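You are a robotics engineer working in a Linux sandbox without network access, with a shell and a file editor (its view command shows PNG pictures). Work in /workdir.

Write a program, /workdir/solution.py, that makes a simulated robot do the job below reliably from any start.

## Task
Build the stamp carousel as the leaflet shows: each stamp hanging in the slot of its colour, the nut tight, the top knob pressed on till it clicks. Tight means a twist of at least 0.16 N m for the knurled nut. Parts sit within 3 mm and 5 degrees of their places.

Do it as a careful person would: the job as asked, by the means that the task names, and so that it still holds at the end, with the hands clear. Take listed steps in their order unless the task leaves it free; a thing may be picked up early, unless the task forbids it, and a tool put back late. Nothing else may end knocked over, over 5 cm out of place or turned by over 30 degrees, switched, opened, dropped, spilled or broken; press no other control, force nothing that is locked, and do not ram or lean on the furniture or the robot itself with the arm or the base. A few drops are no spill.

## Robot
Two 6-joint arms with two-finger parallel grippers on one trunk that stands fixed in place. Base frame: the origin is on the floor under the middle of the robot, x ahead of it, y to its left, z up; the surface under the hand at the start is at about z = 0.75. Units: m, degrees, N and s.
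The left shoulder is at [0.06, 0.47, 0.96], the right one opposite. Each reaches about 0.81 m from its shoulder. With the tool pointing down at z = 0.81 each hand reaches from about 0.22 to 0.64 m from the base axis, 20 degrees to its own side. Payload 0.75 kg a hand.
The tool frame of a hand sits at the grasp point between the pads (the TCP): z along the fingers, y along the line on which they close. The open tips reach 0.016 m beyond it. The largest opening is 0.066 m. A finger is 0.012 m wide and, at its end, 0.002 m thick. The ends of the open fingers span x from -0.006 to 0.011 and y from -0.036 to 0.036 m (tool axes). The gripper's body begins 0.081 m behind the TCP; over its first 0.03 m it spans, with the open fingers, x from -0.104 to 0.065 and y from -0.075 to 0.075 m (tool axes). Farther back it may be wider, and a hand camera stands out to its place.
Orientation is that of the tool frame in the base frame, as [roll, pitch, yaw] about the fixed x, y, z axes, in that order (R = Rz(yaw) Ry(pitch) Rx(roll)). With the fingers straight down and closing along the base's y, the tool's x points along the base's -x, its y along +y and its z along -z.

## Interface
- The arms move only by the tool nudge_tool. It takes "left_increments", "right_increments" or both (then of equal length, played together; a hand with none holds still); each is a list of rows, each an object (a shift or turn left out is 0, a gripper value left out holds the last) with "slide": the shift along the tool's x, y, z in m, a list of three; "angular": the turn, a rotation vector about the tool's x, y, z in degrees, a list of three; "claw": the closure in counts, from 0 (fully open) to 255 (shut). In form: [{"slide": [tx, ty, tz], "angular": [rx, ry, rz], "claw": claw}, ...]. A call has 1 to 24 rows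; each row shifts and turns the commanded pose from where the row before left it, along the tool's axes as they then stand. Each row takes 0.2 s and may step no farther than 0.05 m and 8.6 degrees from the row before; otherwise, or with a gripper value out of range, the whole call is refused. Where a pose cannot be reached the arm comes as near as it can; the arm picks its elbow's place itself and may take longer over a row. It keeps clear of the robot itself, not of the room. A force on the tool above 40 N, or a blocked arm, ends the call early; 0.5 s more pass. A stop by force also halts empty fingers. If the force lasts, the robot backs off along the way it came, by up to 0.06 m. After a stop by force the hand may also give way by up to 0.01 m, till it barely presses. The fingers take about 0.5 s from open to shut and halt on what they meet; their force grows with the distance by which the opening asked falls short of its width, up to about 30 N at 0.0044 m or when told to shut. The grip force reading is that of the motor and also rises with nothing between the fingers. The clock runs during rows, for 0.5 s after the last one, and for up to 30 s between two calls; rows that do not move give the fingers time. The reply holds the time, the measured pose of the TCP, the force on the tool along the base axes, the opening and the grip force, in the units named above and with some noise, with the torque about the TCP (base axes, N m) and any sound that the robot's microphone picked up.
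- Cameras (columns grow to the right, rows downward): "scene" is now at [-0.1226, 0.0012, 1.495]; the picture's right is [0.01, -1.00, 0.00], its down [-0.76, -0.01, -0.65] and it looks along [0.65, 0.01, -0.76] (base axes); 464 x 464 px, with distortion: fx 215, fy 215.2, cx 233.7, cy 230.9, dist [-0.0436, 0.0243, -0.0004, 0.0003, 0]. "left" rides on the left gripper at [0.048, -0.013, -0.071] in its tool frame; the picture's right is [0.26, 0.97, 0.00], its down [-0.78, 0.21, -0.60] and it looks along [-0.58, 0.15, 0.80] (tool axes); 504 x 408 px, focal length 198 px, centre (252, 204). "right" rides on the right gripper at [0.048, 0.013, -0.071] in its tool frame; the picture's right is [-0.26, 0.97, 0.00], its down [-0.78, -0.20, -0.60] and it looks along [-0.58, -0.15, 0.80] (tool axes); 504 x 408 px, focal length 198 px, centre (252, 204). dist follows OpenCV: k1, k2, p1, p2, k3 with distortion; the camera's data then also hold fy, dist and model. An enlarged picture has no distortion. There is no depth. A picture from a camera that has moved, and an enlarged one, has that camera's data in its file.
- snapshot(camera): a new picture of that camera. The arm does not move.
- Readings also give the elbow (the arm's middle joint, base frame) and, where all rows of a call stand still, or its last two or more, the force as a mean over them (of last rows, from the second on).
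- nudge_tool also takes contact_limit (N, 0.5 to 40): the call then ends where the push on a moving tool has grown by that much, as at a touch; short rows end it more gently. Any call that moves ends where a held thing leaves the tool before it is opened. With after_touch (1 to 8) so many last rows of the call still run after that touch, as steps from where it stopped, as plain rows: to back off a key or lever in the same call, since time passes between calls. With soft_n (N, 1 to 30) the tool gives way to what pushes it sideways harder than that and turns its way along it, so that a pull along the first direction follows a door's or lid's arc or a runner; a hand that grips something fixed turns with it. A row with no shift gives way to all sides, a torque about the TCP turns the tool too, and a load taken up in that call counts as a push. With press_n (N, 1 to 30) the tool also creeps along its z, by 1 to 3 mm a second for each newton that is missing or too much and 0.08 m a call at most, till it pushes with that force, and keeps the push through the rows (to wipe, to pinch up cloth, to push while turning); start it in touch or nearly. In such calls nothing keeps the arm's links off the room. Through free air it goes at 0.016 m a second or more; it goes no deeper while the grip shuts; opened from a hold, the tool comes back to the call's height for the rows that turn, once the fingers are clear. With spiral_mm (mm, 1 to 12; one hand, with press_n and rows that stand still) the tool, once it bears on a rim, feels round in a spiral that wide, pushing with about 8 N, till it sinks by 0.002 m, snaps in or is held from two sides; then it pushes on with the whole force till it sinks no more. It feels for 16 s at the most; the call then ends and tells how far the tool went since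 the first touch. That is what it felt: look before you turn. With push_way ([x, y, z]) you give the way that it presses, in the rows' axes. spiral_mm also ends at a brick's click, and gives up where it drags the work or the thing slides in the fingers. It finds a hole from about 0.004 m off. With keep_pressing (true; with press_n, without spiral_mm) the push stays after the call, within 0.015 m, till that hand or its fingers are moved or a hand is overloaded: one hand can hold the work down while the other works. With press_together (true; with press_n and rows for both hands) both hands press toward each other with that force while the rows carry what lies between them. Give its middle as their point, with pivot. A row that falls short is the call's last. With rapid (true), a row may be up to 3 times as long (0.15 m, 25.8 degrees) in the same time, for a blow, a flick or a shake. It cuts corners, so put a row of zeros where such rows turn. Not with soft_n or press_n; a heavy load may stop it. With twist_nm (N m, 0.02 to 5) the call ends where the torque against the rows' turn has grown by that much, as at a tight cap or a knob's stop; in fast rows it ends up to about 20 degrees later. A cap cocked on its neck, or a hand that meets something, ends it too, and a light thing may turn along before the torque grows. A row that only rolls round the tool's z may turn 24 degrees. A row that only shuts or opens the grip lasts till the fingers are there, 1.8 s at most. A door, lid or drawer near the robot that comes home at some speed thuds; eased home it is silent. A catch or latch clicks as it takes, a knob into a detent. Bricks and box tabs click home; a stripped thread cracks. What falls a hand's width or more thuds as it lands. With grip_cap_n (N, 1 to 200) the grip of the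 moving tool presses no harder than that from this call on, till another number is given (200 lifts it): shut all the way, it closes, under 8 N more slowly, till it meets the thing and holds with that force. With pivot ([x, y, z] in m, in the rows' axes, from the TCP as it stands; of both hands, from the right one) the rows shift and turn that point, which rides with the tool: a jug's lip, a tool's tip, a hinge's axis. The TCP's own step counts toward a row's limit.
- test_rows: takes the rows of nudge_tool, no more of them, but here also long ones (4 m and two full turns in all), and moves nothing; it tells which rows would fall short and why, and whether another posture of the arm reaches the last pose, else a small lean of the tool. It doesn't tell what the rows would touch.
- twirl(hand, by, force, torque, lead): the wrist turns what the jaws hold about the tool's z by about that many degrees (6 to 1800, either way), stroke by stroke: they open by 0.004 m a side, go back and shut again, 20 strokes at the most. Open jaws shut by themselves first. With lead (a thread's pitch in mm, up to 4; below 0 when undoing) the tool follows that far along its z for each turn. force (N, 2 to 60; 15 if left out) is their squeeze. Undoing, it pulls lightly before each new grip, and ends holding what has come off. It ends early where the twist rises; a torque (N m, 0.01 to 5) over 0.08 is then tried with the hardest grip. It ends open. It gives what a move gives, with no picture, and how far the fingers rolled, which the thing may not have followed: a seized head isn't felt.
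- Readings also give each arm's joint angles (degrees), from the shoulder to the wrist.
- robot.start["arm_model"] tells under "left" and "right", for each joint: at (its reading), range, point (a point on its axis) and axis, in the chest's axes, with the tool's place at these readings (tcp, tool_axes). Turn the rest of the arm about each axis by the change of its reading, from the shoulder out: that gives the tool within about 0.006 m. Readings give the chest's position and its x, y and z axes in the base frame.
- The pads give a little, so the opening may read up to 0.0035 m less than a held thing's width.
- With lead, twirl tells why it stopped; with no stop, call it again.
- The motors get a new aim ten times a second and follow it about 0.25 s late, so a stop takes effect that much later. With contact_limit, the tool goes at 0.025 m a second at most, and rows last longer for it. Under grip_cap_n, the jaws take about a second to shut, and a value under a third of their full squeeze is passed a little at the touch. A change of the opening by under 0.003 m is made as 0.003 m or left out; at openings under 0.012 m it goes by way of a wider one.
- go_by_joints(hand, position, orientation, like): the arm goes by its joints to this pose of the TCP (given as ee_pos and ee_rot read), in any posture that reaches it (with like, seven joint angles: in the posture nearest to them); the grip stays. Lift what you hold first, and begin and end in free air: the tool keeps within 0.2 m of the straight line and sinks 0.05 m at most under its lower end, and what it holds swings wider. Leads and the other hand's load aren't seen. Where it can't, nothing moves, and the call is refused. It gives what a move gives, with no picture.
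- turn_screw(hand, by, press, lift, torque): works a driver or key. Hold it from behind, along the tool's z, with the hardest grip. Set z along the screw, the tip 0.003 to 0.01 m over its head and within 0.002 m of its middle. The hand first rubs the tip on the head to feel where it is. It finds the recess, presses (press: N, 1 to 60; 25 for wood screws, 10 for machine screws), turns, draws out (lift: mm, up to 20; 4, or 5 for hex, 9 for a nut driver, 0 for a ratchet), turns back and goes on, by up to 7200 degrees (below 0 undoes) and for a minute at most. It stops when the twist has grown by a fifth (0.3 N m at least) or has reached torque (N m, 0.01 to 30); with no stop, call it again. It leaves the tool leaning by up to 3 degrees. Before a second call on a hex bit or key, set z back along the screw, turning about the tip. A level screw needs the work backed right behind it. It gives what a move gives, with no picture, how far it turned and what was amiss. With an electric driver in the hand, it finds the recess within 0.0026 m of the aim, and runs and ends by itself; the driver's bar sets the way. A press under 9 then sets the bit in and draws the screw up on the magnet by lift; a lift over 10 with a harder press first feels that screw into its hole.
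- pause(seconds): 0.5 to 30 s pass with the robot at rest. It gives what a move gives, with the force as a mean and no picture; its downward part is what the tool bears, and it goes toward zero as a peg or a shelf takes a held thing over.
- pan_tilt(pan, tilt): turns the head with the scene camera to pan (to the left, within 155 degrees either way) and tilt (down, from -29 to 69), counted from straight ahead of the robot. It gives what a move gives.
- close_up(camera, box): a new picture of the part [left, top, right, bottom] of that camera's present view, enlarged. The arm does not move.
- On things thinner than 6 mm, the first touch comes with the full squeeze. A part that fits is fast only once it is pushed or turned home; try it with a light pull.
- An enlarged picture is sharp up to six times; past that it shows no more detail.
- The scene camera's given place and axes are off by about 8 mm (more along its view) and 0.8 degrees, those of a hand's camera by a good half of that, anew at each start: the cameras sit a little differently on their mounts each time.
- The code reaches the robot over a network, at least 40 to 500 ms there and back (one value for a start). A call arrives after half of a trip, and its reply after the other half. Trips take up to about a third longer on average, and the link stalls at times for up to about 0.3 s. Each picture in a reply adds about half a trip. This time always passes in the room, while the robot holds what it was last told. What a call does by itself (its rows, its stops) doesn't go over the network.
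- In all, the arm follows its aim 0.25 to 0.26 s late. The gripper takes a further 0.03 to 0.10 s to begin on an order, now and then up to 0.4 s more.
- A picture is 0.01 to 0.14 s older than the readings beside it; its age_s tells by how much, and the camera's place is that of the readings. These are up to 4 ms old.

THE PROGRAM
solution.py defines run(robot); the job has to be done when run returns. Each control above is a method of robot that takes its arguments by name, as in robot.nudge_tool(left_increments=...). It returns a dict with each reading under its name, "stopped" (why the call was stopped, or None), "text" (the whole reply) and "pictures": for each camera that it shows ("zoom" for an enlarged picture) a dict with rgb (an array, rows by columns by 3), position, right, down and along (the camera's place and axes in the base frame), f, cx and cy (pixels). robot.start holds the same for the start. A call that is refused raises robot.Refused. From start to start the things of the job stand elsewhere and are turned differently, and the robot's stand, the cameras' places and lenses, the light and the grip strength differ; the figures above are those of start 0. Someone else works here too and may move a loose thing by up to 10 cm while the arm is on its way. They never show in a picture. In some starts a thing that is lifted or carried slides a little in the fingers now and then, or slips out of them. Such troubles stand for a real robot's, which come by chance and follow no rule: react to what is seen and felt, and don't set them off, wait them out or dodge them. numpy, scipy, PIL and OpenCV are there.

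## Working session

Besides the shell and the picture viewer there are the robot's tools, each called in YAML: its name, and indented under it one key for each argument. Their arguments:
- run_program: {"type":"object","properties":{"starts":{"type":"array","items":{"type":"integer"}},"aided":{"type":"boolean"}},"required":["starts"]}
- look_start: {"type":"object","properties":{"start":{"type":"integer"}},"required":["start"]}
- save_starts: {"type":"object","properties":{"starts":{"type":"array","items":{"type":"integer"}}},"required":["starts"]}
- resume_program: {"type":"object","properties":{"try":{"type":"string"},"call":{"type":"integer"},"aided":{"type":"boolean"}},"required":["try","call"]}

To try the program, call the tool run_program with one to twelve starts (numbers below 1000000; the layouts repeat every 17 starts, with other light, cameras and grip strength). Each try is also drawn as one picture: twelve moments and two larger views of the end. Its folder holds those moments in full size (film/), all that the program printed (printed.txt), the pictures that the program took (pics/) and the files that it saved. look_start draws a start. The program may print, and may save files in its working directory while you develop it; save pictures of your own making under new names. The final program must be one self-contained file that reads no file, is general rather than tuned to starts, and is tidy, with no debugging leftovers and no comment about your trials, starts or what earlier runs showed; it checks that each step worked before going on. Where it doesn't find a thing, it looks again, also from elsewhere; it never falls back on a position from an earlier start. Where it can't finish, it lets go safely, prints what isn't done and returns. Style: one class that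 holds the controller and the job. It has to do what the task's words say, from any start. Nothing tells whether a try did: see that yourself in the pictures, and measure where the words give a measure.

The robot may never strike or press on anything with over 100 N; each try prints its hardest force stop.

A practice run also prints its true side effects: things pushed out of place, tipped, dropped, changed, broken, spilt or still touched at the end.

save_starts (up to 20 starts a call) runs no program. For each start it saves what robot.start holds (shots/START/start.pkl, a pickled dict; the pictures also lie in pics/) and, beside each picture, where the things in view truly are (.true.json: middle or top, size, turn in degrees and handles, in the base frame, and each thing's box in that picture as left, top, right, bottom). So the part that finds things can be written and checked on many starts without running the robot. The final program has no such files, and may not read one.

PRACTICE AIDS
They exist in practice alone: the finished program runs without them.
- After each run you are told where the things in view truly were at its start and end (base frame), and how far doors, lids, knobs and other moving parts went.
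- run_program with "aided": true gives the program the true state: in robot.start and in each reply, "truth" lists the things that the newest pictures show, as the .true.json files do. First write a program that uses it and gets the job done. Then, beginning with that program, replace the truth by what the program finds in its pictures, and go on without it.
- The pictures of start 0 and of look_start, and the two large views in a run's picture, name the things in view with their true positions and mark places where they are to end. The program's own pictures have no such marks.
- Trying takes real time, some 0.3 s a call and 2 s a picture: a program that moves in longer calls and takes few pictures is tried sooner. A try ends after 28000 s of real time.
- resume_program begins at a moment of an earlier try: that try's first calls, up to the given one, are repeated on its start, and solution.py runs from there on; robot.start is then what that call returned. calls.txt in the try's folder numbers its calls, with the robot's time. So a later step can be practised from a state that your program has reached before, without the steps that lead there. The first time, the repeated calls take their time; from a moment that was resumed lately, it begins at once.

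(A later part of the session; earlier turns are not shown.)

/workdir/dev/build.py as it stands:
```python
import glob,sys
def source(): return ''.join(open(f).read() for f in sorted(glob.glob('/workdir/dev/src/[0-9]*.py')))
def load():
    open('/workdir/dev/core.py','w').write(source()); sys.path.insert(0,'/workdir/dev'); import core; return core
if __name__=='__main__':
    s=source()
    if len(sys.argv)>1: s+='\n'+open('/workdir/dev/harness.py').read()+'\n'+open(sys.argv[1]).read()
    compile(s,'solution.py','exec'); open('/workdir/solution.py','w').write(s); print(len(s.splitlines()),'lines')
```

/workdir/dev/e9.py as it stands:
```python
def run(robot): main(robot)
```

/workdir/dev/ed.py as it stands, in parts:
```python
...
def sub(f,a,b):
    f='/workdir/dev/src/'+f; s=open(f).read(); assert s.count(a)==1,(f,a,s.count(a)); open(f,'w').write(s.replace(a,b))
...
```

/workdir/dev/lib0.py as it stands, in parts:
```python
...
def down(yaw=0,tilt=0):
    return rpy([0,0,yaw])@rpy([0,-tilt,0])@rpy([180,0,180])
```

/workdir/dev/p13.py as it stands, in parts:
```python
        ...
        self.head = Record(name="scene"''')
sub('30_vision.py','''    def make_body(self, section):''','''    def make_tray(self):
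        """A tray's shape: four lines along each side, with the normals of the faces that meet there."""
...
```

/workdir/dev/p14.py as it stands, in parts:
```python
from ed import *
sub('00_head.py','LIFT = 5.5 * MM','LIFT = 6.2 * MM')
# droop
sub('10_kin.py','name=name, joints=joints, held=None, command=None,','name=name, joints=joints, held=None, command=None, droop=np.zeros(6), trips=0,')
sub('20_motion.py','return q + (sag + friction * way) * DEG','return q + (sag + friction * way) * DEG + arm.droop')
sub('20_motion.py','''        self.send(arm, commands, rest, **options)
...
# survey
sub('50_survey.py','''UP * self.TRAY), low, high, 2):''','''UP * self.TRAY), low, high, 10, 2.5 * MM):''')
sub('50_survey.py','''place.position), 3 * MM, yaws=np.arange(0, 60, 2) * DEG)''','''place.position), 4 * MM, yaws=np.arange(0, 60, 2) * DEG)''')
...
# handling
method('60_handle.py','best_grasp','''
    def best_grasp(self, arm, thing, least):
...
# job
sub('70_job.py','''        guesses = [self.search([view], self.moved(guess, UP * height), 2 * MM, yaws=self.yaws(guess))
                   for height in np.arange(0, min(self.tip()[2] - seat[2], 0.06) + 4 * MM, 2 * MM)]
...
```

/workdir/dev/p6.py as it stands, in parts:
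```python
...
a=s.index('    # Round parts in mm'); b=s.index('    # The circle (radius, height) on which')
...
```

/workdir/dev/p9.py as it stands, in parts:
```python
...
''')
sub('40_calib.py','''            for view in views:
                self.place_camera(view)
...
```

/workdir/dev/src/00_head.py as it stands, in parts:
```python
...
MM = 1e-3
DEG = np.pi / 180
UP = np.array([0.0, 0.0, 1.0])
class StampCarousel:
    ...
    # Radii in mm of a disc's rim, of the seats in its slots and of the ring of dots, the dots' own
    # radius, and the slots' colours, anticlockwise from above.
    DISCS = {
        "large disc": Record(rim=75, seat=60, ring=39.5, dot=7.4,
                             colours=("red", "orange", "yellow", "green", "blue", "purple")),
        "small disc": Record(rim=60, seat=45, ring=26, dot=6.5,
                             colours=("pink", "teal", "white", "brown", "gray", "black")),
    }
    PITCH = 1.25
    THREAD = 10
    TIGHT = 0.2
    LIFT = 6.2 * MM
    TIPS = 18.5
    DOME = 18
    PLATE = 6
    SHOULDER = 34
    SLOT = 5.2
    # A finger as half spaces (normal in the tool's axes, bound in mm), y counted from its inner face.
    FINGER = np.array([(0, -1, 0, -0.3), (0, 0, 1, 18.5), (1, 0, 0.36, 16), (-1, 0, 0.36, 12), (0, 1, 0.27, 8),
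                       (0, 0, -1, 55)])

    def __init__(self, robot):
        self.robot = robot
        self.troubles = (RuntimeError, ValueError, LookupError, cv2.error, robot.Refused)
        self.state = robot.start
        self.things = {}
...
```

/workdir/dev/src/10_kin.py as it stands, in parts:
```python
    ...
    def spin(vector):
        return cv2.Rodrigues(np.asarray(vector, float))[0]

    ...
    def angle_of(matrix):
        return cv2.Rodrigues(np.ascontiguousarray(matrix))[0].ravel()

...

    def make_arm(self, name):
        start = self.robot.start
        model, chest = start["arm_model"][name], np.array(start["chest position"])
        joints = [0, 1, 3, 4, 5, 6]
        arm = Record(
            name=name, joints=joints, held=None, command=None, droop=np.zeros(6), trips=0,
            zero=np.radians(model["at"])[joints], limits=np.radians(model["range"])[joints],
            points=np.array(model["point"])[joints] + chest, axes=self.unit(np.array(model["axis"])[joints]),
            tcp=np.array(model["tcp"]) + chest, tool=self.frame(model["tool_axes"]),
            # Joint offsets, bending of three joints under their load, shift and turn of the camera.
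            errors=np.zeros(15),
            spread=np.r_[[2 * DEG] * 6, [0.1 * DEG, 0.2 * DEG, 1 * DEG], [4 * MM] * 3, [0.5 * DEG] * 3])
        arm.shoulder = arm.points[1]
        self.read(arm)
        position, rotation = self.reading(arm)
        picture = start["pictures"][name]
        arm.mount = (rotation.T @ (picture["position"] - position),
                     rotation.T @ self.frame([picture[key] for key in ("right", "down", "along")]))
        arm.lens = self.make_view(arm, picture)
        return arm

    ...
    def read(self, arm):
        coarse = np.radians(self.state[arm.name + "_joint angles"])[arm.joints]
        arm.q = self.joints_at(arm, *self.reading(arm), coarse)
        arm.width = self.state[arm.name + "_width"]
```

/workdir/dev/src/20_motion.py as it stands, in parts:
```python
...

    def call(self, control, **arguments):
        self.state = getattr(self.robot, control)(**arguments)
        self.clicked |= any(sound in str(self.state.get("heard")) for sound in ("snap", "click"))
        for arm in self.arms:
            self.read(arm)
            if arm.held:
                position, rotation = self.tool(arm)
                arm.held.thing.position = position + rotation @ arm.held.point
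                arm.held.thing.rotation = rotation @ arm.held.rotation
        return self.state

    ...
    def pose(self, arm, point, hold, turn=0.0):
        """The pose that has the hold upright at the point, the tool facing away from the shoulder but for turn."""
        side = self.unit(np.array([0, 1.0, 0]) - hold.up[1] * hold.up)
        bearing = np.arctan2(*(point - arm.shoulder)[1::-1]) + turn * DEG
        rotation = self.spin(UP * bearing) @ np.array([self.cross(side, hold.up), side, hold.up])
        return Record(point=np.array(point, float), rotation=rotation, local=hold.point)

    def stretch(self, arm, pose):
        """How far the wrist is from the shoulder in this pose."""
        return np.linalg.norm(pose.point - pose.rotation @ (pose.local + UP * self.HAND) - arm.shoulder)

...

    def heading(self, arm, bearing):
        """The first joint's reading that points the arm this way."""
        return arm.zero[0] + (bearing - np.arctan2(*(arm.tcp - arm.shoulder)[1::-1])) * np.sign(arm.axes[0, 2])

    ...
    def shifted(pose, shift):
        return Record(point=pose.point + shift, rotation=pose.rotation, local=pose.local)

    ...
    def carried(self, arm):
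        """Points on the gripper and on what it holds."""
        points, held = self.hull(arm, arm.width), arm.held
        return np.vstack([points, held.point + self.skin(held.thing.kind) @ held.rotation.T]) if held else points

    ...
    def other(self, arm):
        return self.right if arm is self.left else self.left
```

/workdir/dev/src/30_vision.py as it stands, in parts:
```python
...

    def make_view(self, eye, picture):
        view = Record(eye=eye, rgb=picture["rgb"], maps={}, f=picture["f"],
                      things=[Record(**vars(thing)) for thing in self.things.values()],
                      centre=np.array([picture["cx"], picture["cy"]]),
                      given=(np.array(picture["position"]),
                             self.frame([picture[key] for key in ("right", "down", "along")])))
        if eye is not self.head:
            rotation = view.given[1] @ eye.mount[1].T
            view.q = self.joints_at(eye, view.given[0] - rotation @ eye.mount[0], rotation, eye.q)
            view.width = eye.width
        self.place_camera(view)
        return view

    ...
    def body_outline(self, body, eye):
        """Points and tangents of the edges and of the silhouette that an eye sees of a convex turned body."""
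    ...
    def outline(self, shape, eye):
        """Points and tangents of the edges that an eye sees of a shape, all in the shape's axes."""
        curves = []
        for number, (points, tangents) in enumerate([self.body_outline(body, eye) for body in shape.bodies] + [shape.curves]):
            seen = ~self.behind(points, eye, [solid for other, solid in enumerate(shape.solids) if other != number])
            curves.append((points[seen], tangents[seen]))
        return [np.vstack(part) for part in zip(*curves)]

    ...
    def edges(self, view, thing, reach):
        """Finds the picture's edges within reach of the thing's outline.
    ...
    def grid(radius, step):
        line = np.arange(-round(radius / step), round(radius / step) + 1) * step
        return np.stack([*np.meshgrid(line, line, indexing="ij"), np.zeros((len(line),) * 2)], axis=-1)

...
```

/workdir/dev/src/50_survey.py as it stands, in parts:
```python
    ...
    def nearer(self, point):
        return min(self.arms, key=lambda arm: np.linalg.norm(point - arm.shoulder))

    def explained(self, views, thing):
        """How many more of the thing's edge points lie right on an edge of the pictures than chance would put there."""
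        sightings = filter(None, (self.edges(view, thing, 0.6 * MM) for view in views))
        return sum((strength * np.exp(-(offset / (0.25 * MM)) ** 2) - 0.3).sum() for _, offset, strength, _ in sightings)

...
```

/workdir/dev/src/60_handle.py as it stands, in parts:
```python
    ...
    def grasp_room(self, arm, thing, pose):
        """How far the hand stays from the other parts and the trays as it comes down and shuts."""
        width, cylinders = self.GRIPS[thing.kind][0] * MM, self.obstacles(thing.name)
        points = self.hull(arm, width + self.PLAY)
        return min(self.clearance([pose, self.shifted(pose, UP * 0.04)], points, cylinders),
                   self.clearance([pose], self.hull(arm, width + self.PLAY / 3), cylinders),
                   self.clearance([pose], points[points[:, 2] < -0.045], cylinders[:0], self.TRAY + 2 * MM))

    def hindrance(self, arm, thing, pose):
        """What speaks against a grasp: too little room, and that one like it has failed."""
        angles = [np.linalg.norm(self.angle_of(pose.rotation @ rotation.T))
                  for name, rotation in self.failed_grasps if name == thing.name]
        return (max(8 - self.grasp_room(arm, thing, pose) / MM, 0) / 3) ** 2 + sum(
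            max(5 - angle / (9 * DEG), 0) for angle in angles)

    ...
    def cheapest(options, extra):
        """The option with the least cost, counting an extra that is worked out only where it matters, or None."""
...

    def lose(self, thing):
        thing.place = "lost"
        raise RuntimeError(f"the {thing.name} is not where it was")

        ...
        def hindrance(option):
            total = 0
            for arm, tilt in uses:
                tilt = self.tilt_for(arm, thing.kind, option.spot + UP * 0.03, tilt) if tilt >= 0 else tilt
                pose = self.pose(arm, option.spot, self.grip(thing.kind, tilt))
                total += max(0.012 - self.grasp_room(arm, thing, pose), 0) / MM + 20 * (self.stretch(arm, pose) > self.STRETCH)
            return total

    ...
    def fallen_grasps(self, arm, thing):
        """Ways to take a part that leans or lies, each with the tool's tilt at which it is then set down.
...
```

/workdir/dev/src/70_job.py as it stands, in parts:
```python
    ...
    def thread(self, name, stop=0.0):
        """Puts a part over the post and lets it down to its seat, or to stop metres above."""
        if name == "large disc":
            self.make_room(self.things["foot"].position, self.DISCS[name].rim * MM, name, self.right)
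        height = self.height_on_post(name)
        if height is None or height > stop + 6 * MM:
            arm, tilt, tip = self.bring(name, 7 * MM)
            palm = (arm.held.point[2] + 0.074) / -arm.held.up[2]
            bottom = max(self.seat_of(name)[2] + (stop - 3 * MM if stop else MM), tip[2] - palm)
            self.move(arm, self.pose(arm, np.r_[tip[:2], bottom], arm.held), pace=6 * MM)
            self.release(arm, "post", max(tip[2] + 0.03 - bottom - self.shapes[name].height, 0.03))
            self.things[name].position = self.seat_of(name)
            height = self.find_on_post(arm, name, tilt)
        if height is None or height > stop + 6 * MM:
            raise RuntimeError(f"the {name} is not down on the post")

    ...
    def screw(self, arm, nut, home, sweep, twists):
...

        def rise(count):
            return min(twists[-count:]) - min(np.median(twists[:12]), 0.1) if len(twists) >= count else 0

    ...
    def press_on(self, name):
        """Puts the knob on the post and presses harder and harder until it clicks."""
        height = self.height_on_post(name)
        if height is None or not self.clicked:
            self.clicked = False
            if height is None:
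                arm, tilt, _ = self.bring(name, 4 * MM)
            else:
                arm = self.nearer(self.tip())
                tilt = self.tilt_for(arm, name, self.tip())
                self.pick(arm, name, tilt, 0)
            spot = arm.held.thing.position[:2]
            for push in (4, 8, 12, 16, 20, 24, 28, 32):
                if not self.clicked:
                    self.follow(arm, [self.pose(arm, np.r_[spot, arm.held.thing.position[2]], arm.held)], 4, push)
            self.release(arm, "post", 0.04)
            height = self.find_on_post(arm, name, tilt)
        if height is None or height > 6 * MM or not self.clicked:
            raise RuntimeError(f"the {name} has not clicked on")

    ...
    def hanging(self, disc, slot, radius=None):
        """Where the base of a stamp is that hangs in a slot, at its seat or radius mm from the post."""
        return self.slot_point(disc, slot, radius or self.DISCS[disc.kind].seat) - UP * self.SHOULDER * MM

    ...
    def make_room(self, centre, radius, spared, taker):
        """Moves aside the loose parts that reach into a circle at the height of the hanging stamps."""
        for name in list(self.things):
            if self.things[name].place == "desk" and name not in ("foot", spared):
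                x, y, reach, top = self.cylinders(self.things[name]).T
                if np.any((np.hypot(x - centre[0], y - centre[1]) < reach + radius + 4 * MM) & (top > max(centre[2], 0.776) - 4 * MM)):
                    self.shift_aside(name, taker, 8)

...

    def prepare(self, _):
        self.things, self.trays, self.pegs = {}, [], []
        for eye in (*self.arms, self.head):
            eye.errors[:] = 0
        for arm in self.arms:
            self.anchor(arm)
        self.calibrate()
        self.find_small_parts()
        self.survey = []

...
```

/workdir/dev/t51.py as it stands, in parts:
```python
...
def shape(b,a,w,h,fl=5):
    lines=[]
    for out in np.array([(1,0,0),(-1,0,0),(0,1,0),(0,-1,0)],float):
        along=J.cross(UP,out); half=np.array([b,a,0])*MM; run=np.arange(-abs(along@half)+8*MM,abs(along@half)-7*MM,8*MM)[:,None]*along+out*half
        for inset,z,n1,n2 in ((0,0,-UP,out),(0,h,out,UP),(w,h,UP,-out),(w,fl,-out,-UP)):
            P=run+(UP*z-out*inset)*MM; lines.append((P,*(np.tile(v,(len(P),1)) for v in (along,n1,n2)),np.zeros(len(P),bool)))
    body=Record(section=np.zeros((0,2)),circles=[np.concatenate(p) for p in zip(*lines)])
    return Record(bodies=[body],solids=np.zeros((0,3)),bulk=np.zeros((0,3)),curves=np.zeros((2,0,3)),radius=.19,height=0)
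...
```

```bash
cd /workdir; free -m; ls -d runs/* | sed 's/_start.*//' | uniq -c | tail -20; cat runs/038_start133/printed.txt | head; ls runs/038_start133 | head -20; dmesg 2>/dev/null | tail -5
```

```text
               total        used        free      shared  buff/cache   available
Mem:            3984         375        3564          13         289        3608
Swap:              0           0           0
      1 runs/019
      1 runs/020
      1 runs/021
      6 runs/022
      1 runs/023
      1 runs/024
      1 runs/025
      2 runs/026
      1 runs/027
      1 runs/028
      1 runs/029
      1 runs/030
      1 runs/031
      1 runs/032
     12 runs/033
      6 runs/034
      1 runs/035
      1 runs/036
      6 runs/037
      4 runs/038
The carousel is built.
calls.pkl
calls.txt
dbg
film
film.png
log.txt
pics
printed.txt
solution.py
state_0119.pkl
state_0169.pkl
state_0202.pkl
state_0228.pkl
state_0272.pkl
state_0315.pkl
state_0362.pkl
state_0471.pkl
state_0521.pkl
state_0524.pkl
state_0574.pkl
```

```bash
cd /workdir; for r in runs/033_* runs/034_*; do echo $r $(ls -l --time-style=+%H:%M:%S $r/calls.pkl | awk '{print $6}') $(ls -l --time-style=+%H:%M:%S $r/dbg | sed -n 2p | awk '{print $6}') $(grep SAVE $r/log.txt | tail -1); done; for r in runs/038_*; do grep -E "twist" $r/log.txt | tail -8 | awk '{printf "%s ", $3}'; echo; grep -E "TEXT" $r/log.txt | cut -c1-200 | sort | uniq -c | sort -rn | head -5; grep on_post $r/log.txt | grep -v find_on; done
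```

```text
runs/033_start0 20:32:05 20:28:07 138 SAVE end t=367 cpu=137
runs/033_start1 20:49:37 20:09:30 518 SAVE end t=1140 cpu=141
runs/033_start10 20:09:17
runs/033_start11 20:51:52 20:27:59 573 SAVE end t=1160 cpu=150
runs/033_start2 20:41:44 20:09:11 394 SAVE end t=797 cpu=145
runs/033_start3 22:00:38 20:26:28 1402 SAVE end t=2837 cpu=183
runs/033_start4 20:09:31
runs/033_start5 20:48:46 20:09:16 516 SAVE end t=1110 cpu=146
runs/033_start6 20:53:50 20:28:12 591 SAVE end t=1249 cpu=140
runs/033_start7 21:01:39 20:28:14 707 SAVE end t=1615 cpu=152
runs/033_start8 20:31:56 20:26:50 157 SAVE end t=376 cpu=130
runs/033_start9 20:33:32 20:27:04 163 SAVE end t=479 cpu=145
runs/034_start102 00:02:13 22:33:14 1066 SAVE end t=1990 cpu=92
runs/034_start110 23:40:24 22:33:06 977 SAVE end t=2164 cpu=452
runs/034_start111 00:09:22 22:32:23 1280 SAVE end t=2344 cpu=102
runs/034_start112 23:58:27 22:32:49 1249 SAVE end t=2711 cpu=490
runs/034_start114 00:10:20 22:32:54 1257 SAVE end t=2460 cpu=88
runs/034_start115 22:59:55 22:32:44 506 SAVE end t=972 cpu=54
0.09 0.05 0.05 0.03 0.10 0.31 0.34 0.36 
      1 1113 TEXT nudge_tool ['heard: snap']
153 on_post short sleeve 2.8 q0.76 [ 0.5 -0.4]
182 on_post large disc 1.1 q0.85 [-0.2 -0.3]
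449 on_post long sleeve 5.3 q0.62 [0.4 0.2]
480 on_post small disc 1.6 q0.78 [-0.3 -0.1]
753 on_post washer 1.1 q0.77 [-0.7  0.2]
825 on_post nut 9.9 q0.78 [-0.  -0.4]
1119 on_post knob 4.0 q0.59 [-0.2  0.1]
0.08 0.08 0.07 0.09 0.19 0.31 0.31 0.32 
      1 970 TEXT nudge_tool ['heard: snap']
158 on_post short sleeve 0.3 q0.88 [-0.4 -0. ]
188 on_post large disc -0.2 q0.90 [-0.3 -0.2]
396 on_post long sleeve 0.8 q0.65 [-0.5 -0. ]
424 on_post small disc -0.1 q0.76 [-0.3 -0.1]
636 on_post washer 0.1 q0.85 [-0.4  0.2]
684 on_post nut 7.2 q0.74 [-0.4  0. ]
976 on_post knob 1.9 q0.66 [-0.   0.3]
0.08 0.08 0.03 -0.05 0.12 0.29 0.34 0.30 
      1 970 TEXT nudge_tool ['heard: snap']
134 on_post short sleeve -0.8 q0.71 [0.7 0.5]
170 on_post large disc -1.0 q0.79 [ 0.3 -0.1]
359 on_post long sleeve -0.7 q0.72 [-0.2 -0.2]
392 on_post small disc -0.9 q0.65 [ 0.4 -0.2]
600 on_post washer -1.4 q0.85 [0.4 0.1]
630 on_post nut 4.7 q0.86 [-0.2 -0.4]
976 on_post knob 0.4 q0.57 [ 0. -0.]
0.00 0.06 0.08 0.07 0.19 0.29 0.33 0.33 
      1 1260 TEXT nudge_tool ['heard: snap']
169 on_post short sleeve 0.5 q0.83 [ 0.2 -0.1]
202 on_post large disc 0.8 q0.83 [ 0.3 -0.1]
574 on_post long sleeve 0.7 q0.70 [0.1 0. ]
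606 on_post small disc 0.8 q0.69 [ 0.3 -0.1]
849 on_post washer 1.5 q0.76 [ 0.5 -0.1]
966 on_post nut 8.5 q0.84 [0.4 0. ]
1266 on_post knob 2.1 q0.60 [-0.4  0.2]ls: cannot access 'runs/033_start10/dbg': No such file or directory
ls: cannot access 'runs/033_start4/dbg': No such file or directory
grep: runs/033_start4/log.txt: No such file or directory
```

```bash
cd /workdir; cat dev/rp.py; cat dev/ed.py; grep -h "on_post" runs/03[4-8]_*/log.txt | grep -v find_on | awk '{n=$3; if($4=="sleeve"||$4=="disc"){n=n"_"$4; h=$5}else h=$4; a[n]=a[n]" "h} END{for(k in a) print k":"a[k]}'
```

```text
"""replay a run with its own code from its first checkpoint; hooks may collect data"""
import sys,os,glob,pickle,importlib.util,tempfile,copy,cv2,numpy as np
class Refused(Exception): pass
class End(BaseException): pass
def decode(r):
    r=dict(r); r['pictures']={c:{k:(cv2.imdecode(v,cv2.IMREAD_UNCHANGED) if k=='rgb' else v) for k,v in p.items()} for c,p in r.get('pictures',{}).items()}
    return r
def replay(run,hook,first=None,last=10**9,base=0):
    run=os.path.abspath(run); spec=importlib.util.spec_from_file_location('sol',run+'/solution.py'); M=importlib.util.module_from_spec(spec); spec.loader.exec_module(M)
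    states=sorted(glob.glob(run+'/state_*.pkl')); state=states[0] if first is None else [s for s in states if int(s[-8:-4])<=first][-1]
    n0=int(state[-8:-4]); f=open(run+'/calls.pkl','rb'); st=pickle.load(f)
    for _ in range(n0-base): pickle.load(f)
    os.chdir(tempfile.mkdtemp()); M._overlay=lambda *a:None; M.Dev.save=lambda *a:None
    class Fake:
        def __init__(s): s.start=st[2]; s.Refused=Refused; s.n=n0; s.start=decode(st[2])
        def __getattr__(s,name):
            def g(**kw):
                try: n,k,r=pickle.load(f)
                except EOFError: raise End
                s.n+=1
                if n!=name or s.n>last: print('diverged' if n!=name else 'stop',s.n,n,name); raise End
                if 'refused' in r: raise Refused(r['refused'])
                return decode(r)
            return g
    M.Logged.put=lambda *a:None
    F=Fake(); hook(M,F)
    try: M.main(F,state)
    except End: pass
def slim(view):
    v=copy.copy(view); v.maps={}; v.eye='hand' if view.eye.name!='scene' else None; v.rgb=cv2.imencode('.png',view.rgb)[1]; return v
def full(v):
    v=copy.copy(v); v.maps={}; v.rgb=cv2.imdecode(v.rgb,-1); return v
import re
def sub(f,a,b):
    f='/workdir/dev/src/'+f; s=open(f).read(); assert s.count(a)==1,(f,a,s.count(a)); open(f,'w').write(s.replace(a,b))
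def method(f,name,new):
    """replace a whole method (decorator included)"""
    f='/workdir/dev/src/'+f; s=open(f).read()
    m=re.search(r'(    @staticmethod\n)?    def %s\(.*?\n(?=\n    (def |@static|# -----)|\Z)'%name,s,re.S); assert m,name
    open(f,'w').write(s[:m.start()]+new.lstrip('\n')+s[m.end()+(0 if new.strip() else 1):])
large_disc: 0.1 -0.3 0.8 -2.2 0.5 -1.8 1.0 -0.0 -0.0 1.1 -0.2 -1.0 0.8
nut: 7.5 6.9 8.8 8.0 8.1 7.1 9.9 7.2 4.7 8.5
washer: 0.5 0.7 2.2 0.6 0.2 2.0 1.1 0.1 -1.4 1.5
long_sleeve: 0.7 0.5 1.1 -0.7 -0.2 1.7 0.3 0.7 5.3 0.8 -0.7 0.7
short_sleeve: 0.4 0.7 1.1 -1.5 1.8 none none -0.6 2.9 1.8 1.4 1.0 2.8 0.3 -0.8 0.5
knob: 1.0 1.6 1.6 0.8 1.4 0.4 4.0 1.9 0.4 2.1
small_disc: -0.1 -0.4 0.9 -1.1 1.5 -0.0 -0.2 1.6 -0.1 -0.9 0.8
```

```bash
cd /workdir; cp -r dev/src dev/src_bak4; cat > dev/lint.py <<'E'
import ast,re,sys
sys.path.insert(0,'/workdir/dev'); import build
s=build.source(); t=ast.parse(s); C=[n for n in t.body if isinstance(n,ast.ClassDef)][0]
names=[]
for n in C.body:
    if isinstance(n,ast.FunctionDef): names.append(n.name)
    elif isinstance(n,ast.Assign):
        for x in ast.walk(n.targets[0]):
            if isinstance(x,ast.Name): names.append(x.id)
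for n in names:
    if len(re.findall(r'\b%s\b'%n,s))<2: print('unused',n)
used={x.attr for x in ast.walk(t) if isinstance(x,ast.Attribute) and isinstance(x.value,ast.Name) and x.value.id=='self'}
stored={x.attr for x in ast.walk(t) if isinstance(x,ast.Attribute) and isinstance(x.ctx,ast.Store)}
print('undefined',used-set(names)-stored); print('never via self',[n for n in names if n not in used])
for f in [n for n in C.body if isinstance(n,ast.FunctionDef)]:
    st={x.id for x in ast.walk(f) if isinstance(x,ast.Name) and isinstance(x.ctx,ast.Store)}|{a.arg for a in f.args.args}
    ld={x.id for x in ast.walk(f) if isinstance(x,ast.Name) and isinstance(x.ctx,ast.Load)}
    if st-ld-{'_'}: print('unused local',f.name,st-ld-{'_'})
for i,l in enumerate(s.splitlines(),1):
    if len(l)>120: print(i,len(l),l.strip())
print('no docstring',[f.name for f in C.body if isinstance(f,ast.FunctionDef) and not ast.get_docstring(f) and f.end_lineno-f.lineno>7])
E
python3 dev/lint.py
```

```text
unused __init__
undefined set()
never via self ['CAP', 'HUB', '__init__', 'work']
unused local heading {'self'}
unused local lose {'self'}
298 122 ends.append(np.r_[bearing, np.hypot(x, y), z, self.angle_of(self.spin(-UP * bearing) @ pose.rotation @ down)])
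340 122 """Moves through the poses, taking up each joint's friction as it changes its way and pushing down with push N."""
423 121 middle, half, lean = thing.position + np.outer((bottom + top) / 2, axis), (top - bottom) / 2, np.hypot(*axis[:2])
608 122 return thing.position + np.c_[radius * np.cos(angle), radius * np.sin(angle), [height] * count] @ thing.rotation.T
621 122 """A part's sections, the cylinders (radius, bottom, top) around its bodies and all of it, and its fixed edges."""
624 127 bulk = solids = np.array([(section[:, 0].max(), section[0, 1], section[-1, 1]) for section in sections]).reshape(-1, 3)
640 123 radius=max([*bulk[:, 0], *(radius * MM for radius, _ in rings)]), height=solids[:, 2].max(initial=0))
653 124 return Record(bodies=[body], solids=[], bulk=[], curves=np.zeros((2, 0, 3)), radius=np.hypot(*corner[:2]), height=0)
673 121 enter, leave = np.sort([(bottom + inset - points[:, 2]) / rise, (top - inset - points[:, 2]) / rise], axis=0)
698 126 for number, (points, tangents) in enumerate([self.body_outline(body, eye) for body in shape.bodies] + [shape.curves]):
772 122 offset = steps[2:-2][best[1]] + step * np.clip((after - before) / (2 * (2 * peak - before - after) + 1e-9), -1, 1)
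797 126 found.quality = np.average([self.match(view, found) for view in used], weights=[len(edges[1]) for edges in sightings])
845 121 """The best places in a rectangle of the desk for a part that rests at the origin, away from the taken things."""
971 129 step = -np.linalg.solve(weighted @ rows + np.diag(spread ** -2), weighted @ misses.ravel() + prior / spread ** 2)
1006 122 return disc.position + disc.rotation @ np.array([radius * np.cos(angle), radius * np.sin(angle), self.PLATE]) * MM
1202 121 return sum((strength * np.exp(-(offset / (0.25 * MM)) ** 2) - 0.3).sum() for _, offset, strength, _ in sightings)
1277 127 spots = [np.r_[low + (np.array(cell) + 0.5) * (high - low) / counts, self.TRAY + 0.01] for cell in np.ndindex(*counts)]
1394 126 if other.rotation[2, 2] < np.cos(15 * DEG) and self.explained([view], other) > self.explained([view], thing) + 20:
1476 124 return self.shifted(pose, UP * (height - spot[2] - ((self.carried(arm) - pose.local) @ pose.rotation[2]).min()))
1489 122 """A flat, empty spot in front of the foot, about side to the left, for the thing and for these arms and tilts."""
1495 127 total += max(0.012 - self.grasp_room(arm, thing, pose), 0) / MM + 20 * (self.stretch(arm, pose) > self.STRETCH)
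1526 126 sides = [(1, facing), (-1, facing - np.copysign(180, facing))] if lean < 170 else product((1, -1), range(-60, 91, 30))
1530 128 cost = abs(skew - 10) + abs(turn) / 10 + min(abs(skew - ending), 16) + 10 * (arm is not self.nearer(thing.position))
1544 122 best = self.cheapest([option for arm, end in product(self.arms, ends) for option in self.fallen_grasps(arm, end)],
1620 124 """The arm for work at point(arm) and the tilt it needs: the one nearer the source, unless that has to tilt much."""
1636 122 shifts = np.vstack([self.grid(10 * MM, MM / 2).reshape(-1, 3) + UP * rise * MM for rise in (-3, -1.5, 0, 1.5, 3)])
1640 130 fits = [self.fit(views, self.moved(post, shifts[k]), (2, 2, 1), reaches=(0.7, 0.5, 0.5)) for k in np.argsort(-scores)[:4]]
1778 125 self.stroke(arm, hold, lambda at: start + way * (sweep - at) / (2 * sweep), turn, turn - step, 10 if snug else 4)
1859 125 guesses = [self.search([view], self.moved(stamp, outward * out * MM), 2 * MM) for out in range(0, 16, 3)]
1891 128 self.make_room(self.hanging(self.things[name], slot, model.rim + 20), self.shapes["stamp"].radius + 2 * MM, colour, arm)
1924 124 slot = max((other for other in range(6) if abs(bearings[other]) <= 42), key=lambda other: way * bearings[other])
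1941 135 if np.any((np.hypot(x - centre[0], y - centre[1]) < reach + radius + 4 * MM) & (top > max(centre[2], 0.776) - 4 * MM)):
no docstring ['__init__', 'make_arm', 'call', 'make_view', 'prepare']
```

```bash
cd /workdir/dev; cat > p15.py <<'E'
from ed import *
H,K,M,V,C,S,N,J='00_head.py','10_kin.py','20_motion.py','30_vision.py','40_calib.py','50_survey.py','60_handle.py','70_job.py'
sub(M,'''            ends.append(np.r_[bearing, np.hypot(x, y), z, self.angle_of(self.spin(-UP * bearing) @ pose.rotation @ down)])
''','''            turn = self.angle_of(self.spin(-UP * bearing) @ pose.rotation @ down)
            ends.append(np.r_[bearing, np.hypot(x, y), z, turn])
''')
sub(M,'''"""Moves through the poses, taking up each joint's friction as it changes its way and pushing down with push N."""''',
'''"""Moves through the poses, taking up each joint's friction as it reverses and pushing down with push N."""''')
sub(M,'''        middle, half, lean = thing.position + np.outer((bottom + top) / 2, axis), (top - bottom) / 2, np.hypot(*axis[:2])
''','''        middle = thing.position + np.outer((bottom + top) / 2, axis)
        half, lean = (top - bottom) / 2, np.hypot(*axis[:2])
''')
sub(V,'''        return thing.position + np.c_[radius * np.cos(angle), radius * np.sin(angle), [height] * count] @ thing.rotation.T
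''','''        points = np.c_[radius * np.cos(angle), radius * np.sin(angle), [height] * count]
        return thing.position + points @ thing.rotation.T
''')
sub(V,'''"""A part's sections, the cylinders (radius, bottom, top) around its bodies and all of it, and its fixed edges."""''',
'''"""A part's bodies, the cylinders (radius, bottom, top) around them and all of it, and its fixed edges."""''')
sub(V,'''        bulk = solids = np.array([(section[:, 0].max(), section[0, 1], section[-1, 1]) for section in sections]).reshape(-1, 3)
''','''        bulk = solids = np.reshape([(each[:, 0].max(), each[0, 1], each[-1, 1]) for each in sections], (-1, 3))
''')
sub(V,'''                      radius=max([*bulk[:, 0], *(radius * MM for radius, _ in rings)]), height=solids[:, 2].max(initial=0))
''','''                      radius=max([*bulk[:, 0], *(radius * MM for radius, _ in rings)]),
                      height=solids[:, 2].max(initial=0))
''')
sub(V,'''curves=np.zeros((2, 0, 3)), radius=np.hypot(*corner[:2]), height=0)''','''curves=np.zeros((2, 0, 3)),
                      radius=np.hypot(*corner[:2]), height=0)''')
sub(V,'''            enter, leave = np.sort([(bottom + inset - points[:, 2]) / rise, (top - inset - points[:, 2]) / rise], axis=0)
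''','''            enter, leave = np.sort([(level - points[:, 2]) / rise for level in (bottom + inset, top - inset)], axis=0)
''')
sub(V,'''        curves = []
        for number, (points, tangents) in enumerate([self.body_outline(body, eye) for body in shape.bodies] + [shape.curves]):
''','''        outlines, curves = [self.body_outline(body, eye) for body in shape.bodies] + [shape.curves], []
        for number, (points, tangents) in enumerate(outlines):
''')
sub(V,'''        offset = steps[2:-2][best[1]] + step * np.clip((after - before) / (2 * (2 * peak - before - after) + 1e-9), -1, 1)
''','''        fraction = np.clip((after - before) / (2 * (2 * peak - before - after) + 1e-9), -1, 1)
        offset = steps[2:-2][best[1]] + step * fraction
''')
sub(V,'''for view in used], weights=[len(edges[1]) for edges in sightings])''','''for view in used],
                                   weights=[len(edges[1]) for edges in sightings])''')
sub(V,'''"""The best places in a rectangle of the desk for a part that rests at the origin, away from the taken things."""''',
'''"""The best places in a rectangle of the desk for a part that rests at the origin, clear of taken things."""''')
sub(V,'''    def make_view(self, eye, picture):
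''','''    def make_view(self, eye, picture):
        """A picture with its camera's calibrated place and the parts as they stood when it was taken."""
''')
sub(C,'''np.diag(spread ** -2), weighted @ misses.ravel() + prior / spread ** 2)''','''np.diag(spread ** -2),
                                        weighted @ misses.ravel() + prior / spread ** 2)''')
sub(S,'''        return disc.position + disc.rotation @ np.array([radius * np.cos(angle), radius * np.sin(angle), self.PLATE]) * MM
''','''        point = np.array([radius * np.cos(angle), radius * np.sin(angle), self.PLATE])
        return disc.position + disc.rotation @ point * MM
''')
sub(S,'''- 0.3).sum() for _, offset, strength, _ in sightings)''','''- 0.3).sum()
                   for _, offset, strength, _ in sightings)''')
sub(S,'''self.TRAY + 0.01] for cell in np.ndindex(*counts)]''','''self.TRAY + 0.01]
                 for cell in np.ndindex(*counts)]''')
sub(N,'''            if other.rotation[2, 2] < np.cos(15 * DEG) and self.explained([view], other) > self.explained([view], thing) + 20:
''','''            leans = other.rotation[2, 2] < np.cos(15 * DEG)
            if leans and self.explained([view], other) > self.explained([view], thing) + 20:
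''')
sub(N,'''            return self.shifted(pose, UP * (height - spot[2] - ((self.carried(arm) - pose.local) @ pose.rotation[2]).min()))
''','''            lowest = ((self.carried(arm) - pose.local) @ pose.rotation[2]).min()
            return self.shifted(pose, UP * (height - spot[2] - lowest))
''')
sub(N,'''"""A flat, empty spot in front of the foot, about side to the left, for the thing and for these arms and tilts."""''',
'''"""A flat, empty spot in front of the foot, about side to the left, that suits these arms and tilts."""''')
sub(N,'''                total += max(0.012 - self.grasp_room(arm, thing, pose), 0) / MM + 20 * (self.stretch(arm, pose) > self.STRETCH)
''','''                cramped = max(0.012 - self.grasp_room(arm, thing, pose), 0) / MM
                total += cramped + 20 * (self.stretch(arm, pose) > self.STRETCH)
''')
sub(N,'''        sides = [(1, facing), (-1, facing - np.copysign(180, facing))] if lean < 170 else product((1, -1), range(-60, 91, 30))
''','''        sides = [(1, facing), (-1, facing - np.copysign(180, facing))]
        if lean >= 170:
            sides = product((1, -1), range(-60, 91, 30))
''')
sub(N,'''            cost = abs(skew - 10) + abs(turn) / 10 + min(abs(skew - ending), 16) + 10 * (arm is not self.nearer(thing.position))
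''','''            cost = abs(skew - 10) + abs(turn) / 10 + min(abs(skew - ending), 16)
            cost += 10 * (arm is not self.nearer(thing.position))
''')
sub(N,'''        best = self.cheapest([option for arm, end in product(self.arms, ends) for option in self.fallen_grasps(arm, end)],
                             lambda option: self.hindrance(option.arm, thing, option.pose)
''','''        options = [option for arm, end in product(self.arms, ends) for option in self.fallen_grasps(arm, end)]
        best = self.cheapest(options, lambda option: self.hindrance(option.arm, thing, option.pose)
''')
sub(J,'''"""The arm for work at point(arm) and the tilt it needs: the one nearer the source, unless that has to tilt much."""''',
'''"""The arm for work at point(arm) and its tilt: the one nearer the source, unless that has to tilt much."""''')
sub(J,'''        shifts = np.vstack([self.grid(10 * MM, MM / 2).reshape(-1, 3) + UP * rise * MM for rise in (-3, -1.5, 0, 1.5, 3)])
''','''        flat = self.grid(10 * MM, MM / 2).reshape(-1, 3)
        shifts = np.vstack([flat + UP * rise * MM for rise in (-3, -1.5, 0, 1.5, 3)])
''')
sub(J,'''reaches=(0.7, 0.5, 0.5)) for k in np.argsort(-scores)[:4]]''','''reaches=(0.7, 0.5, 0.5))
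                for k in np.argsort(-scores)[:4]]''')
sub(J,'''        def rise(count):
''','''        def path(turn):
            return start + way * (sweep - turn) / (2 * sweep)

        def rise(count):
''')
sub(J,'''lambda at: start + way * (sweep - at) / (2 * sweep), turn''','''path, turn''')
sub(J,'''2 * MM) for out in range(0, 16, 3)]''','''2 * MM)
                               for out in range(0, 16, 3)]''')
sub(J,'''        self.make_room(self.hanging(self.things[name], slot, model.rim + 20), self.shapes["stamp"].radius + 2 * MM, colour, arm)
''','''        mouth = self.hanging(self.things[name], slot, model.rim + 20)
        self.make_room(mouth, self.shapes["stamp"].radius + 2 * MM, colour, arm)
''')
sub(J,'''<= 42), key=lambda other: way * bearings[other])''','''<= 42),
                       key=lambda other: way * bearings[other])''')
sub(J,'''                if np.any((np.hypot(x - centre[0], y - centre[1]) < reach + radius + 4 * MM) & (top > max(centre[2], 0.776) - 4 * MM)):
''','''                inside = np.hypot(x - centre[0], y - centre[1]) < reach + radius + 4 * MM
                if np.any(inside & (top > max(centre[2], self.DESK + 26 * MM) - 4 * MM)):
''')
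sub(J,'''    def prepare(self, _):
''','''    def prepare(self, _):
        """Starts afresh: calibrates the arms and cameras and finds all parts."""
''')
sub(K,'''    def make_arm(self, name):
''','''    def make_arm(self, name):
        """An arm's six moving joints, its camera and, still at zero, its errors."""
''')
sub(M,'''    def call(self, control, **arguments):
''','''    def call(self, control, **arguments):
        """Uses one of the robot's controls, and keeps track of the arms, of what they hold and of clicks."""
''')
s=open('src/'+J).read()
assert s.count('stop + 6 * MM')==2 and s.count('height > 6 * MM')==1
open('src/'+J,'w').write(s.replace('stop + 6 * MM','stop + self.DOWN').replace('height > 6 * MM','height > self.DOWN'))
sub(H,'''    LIFT = 6.2 * MM
''','''    LIFT = 6.2 * MM
    DOWN = 9 * MM
''')
E
python3 p15.py; cd ..; python3 dev/lint.py; python3 dev/build.py; cp solution.py /tmp/bare.py; EVERY=5000 OMP_NUM_THREADS=1 python3 dev/t60.py runs/038_start133 5000 /tmp/bare.py; sed -n 22,42p dev/src/00_head.py
```

```text
unused __init__
undefined set()
never via self ['CAP', 'HUB', '__init__', 'work']
unused local heading {'self'}
unused local lose {'self'}
no docstring ['__init__']
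2056 lines
base 90
Trouble: the green is not where it was.
The carousel is built.
calls 1268 differing 0 peak 296

    DESK = 0.750
    TRAY = 0.755
    RIM = 0.764
    WALL = 4 * MM
    TRAY_SIZE = np.array([104, 164]) * MM
    PEGS = np.array([(55, -95, 0), (1, -95, 0)]) * MM
    BASE_FRONT, BASE_TOP = 0.165, 0.89
    ABOVE_PARTS = 0.805
    ABOVE_CLUTTER = 0.845
    OPENING = 0.066
    PLAY = 0.014
    EASY_TILT = 28
    HAND = 0.2
    STRETCH = 0.58
    FOLDED = 0.21
    STRAIGHT_ELBOW = 24 * DEG
    STRAIGHT_WRIST = 28 * DEG
    STIFFNESS = np.array([43, 265, 227, 10, 37, 10])
    # Round parts in mm: the convex bodies that they are turned from, and circles on these, all as (radius, height).
    CAP = [(11, -17.8), (11, -2.1), (10.7, -1.05), (9.95, -0.3), (8.9, 0)]
```

```bash
cd /workdir/dev; cat > p16.py <<'E'
from ed import *
H='00_head.py'
s=open('src/'+H).read()
a,b=s.index('    DESK = 0.750'),s.index('    # Round parts in mm')
s=s[:a]+'''    # Heights of the desk and of a tray's floor and rim; a tray's wall, its half size and its pegs, in its own axes.
    DESK, TRAY, RIM = 0.750, 0.755, 0.764
    WALL = 4 * MM
    TRAY_SIZE = np.array([104, 164]) * MM
    PEGS = np.array([(55, -95, 0), (1, -95, 0)]) * MM
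    # The robot's own base, and the heights at which a hand passes over the parts and over what stands behind them.
    BASE_FRONT, BASE_TOP = 0.165, 0.89
    ABOVE_PARTS, ABOVE_CLUTTER = 0.805, 0.845
    # The hand: its full opening, its play around a part, its length from the wrist, and a tilt that is still easy.
    OPENING, PLAY, HAND = 0.066, 0.014, 0.2
    EASY_TILT = 28
    # The arm: the wrist's longest and shortest way from the shoulder, the least bends, the joints' N m per radian.
    STRETCH, FOLDED = 0.58, 0.21
    STRAIGHT_ELBOW, STRAIGHT_WRIST = 24 * DEG, 28 * DEG
    STIFFNESS = np.array([43, 265, 227, 10, 37, 10])
'''+s[b:]
a,b=s.index('    PITCH = 1.25'),s.index('    # A finger as half')
s=s[:a]+'''    # The pitch and length of the post's thread in mm, and the rise in twist, in N m, that makes the nut tight.
    PITCH, THREAD, TIGHT = 1.25, 10, 0.2
    # How high over its seat a stamp is slid in, and a part on the post may look and still be down.
    LIFT, DOWN = 6.2 * MM, 9 * MM
    # In mm: the fingertips beyond the TCP, the foot's dome, a disc's plate, a stamp's shoulder and half a slot.
    TIPS, DOME, PLATE, SHOULDER, SLOT = 18.5, 18, 6, 34, 5.2
'''+s[b:]
open('src/'+H,'w').write(s)
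sub('20_motion.py','''    def heading(self, arm, bearing):''','''    @staticmethod
    def heading(arm, bearing):''')
sub('60_handle.py','''    def lose(self, thing):''','''    @staticmethod
    def lose(thing):''')
E
python3 p16.py; cd ..; python3 dev/lint.py; python3 dev/build.py; cp solution.py /tmp/bare.py; EVERY=5000 OMP_NUM_THREADS=1 python3 dev/t60.py runs/038_start129 420 /tmp/bare.py; python3 dev/build.py dev/e9.py
```

```text
unused __init__
undefined set()
never via self ['CAP', 'HUB', '__init__', 'work']
no docstring ['__init__']
2051 lines
base 90
stop 421 nudge_tool nudge_tool
calls 421 differing 0 peak 297
2174 lines
```

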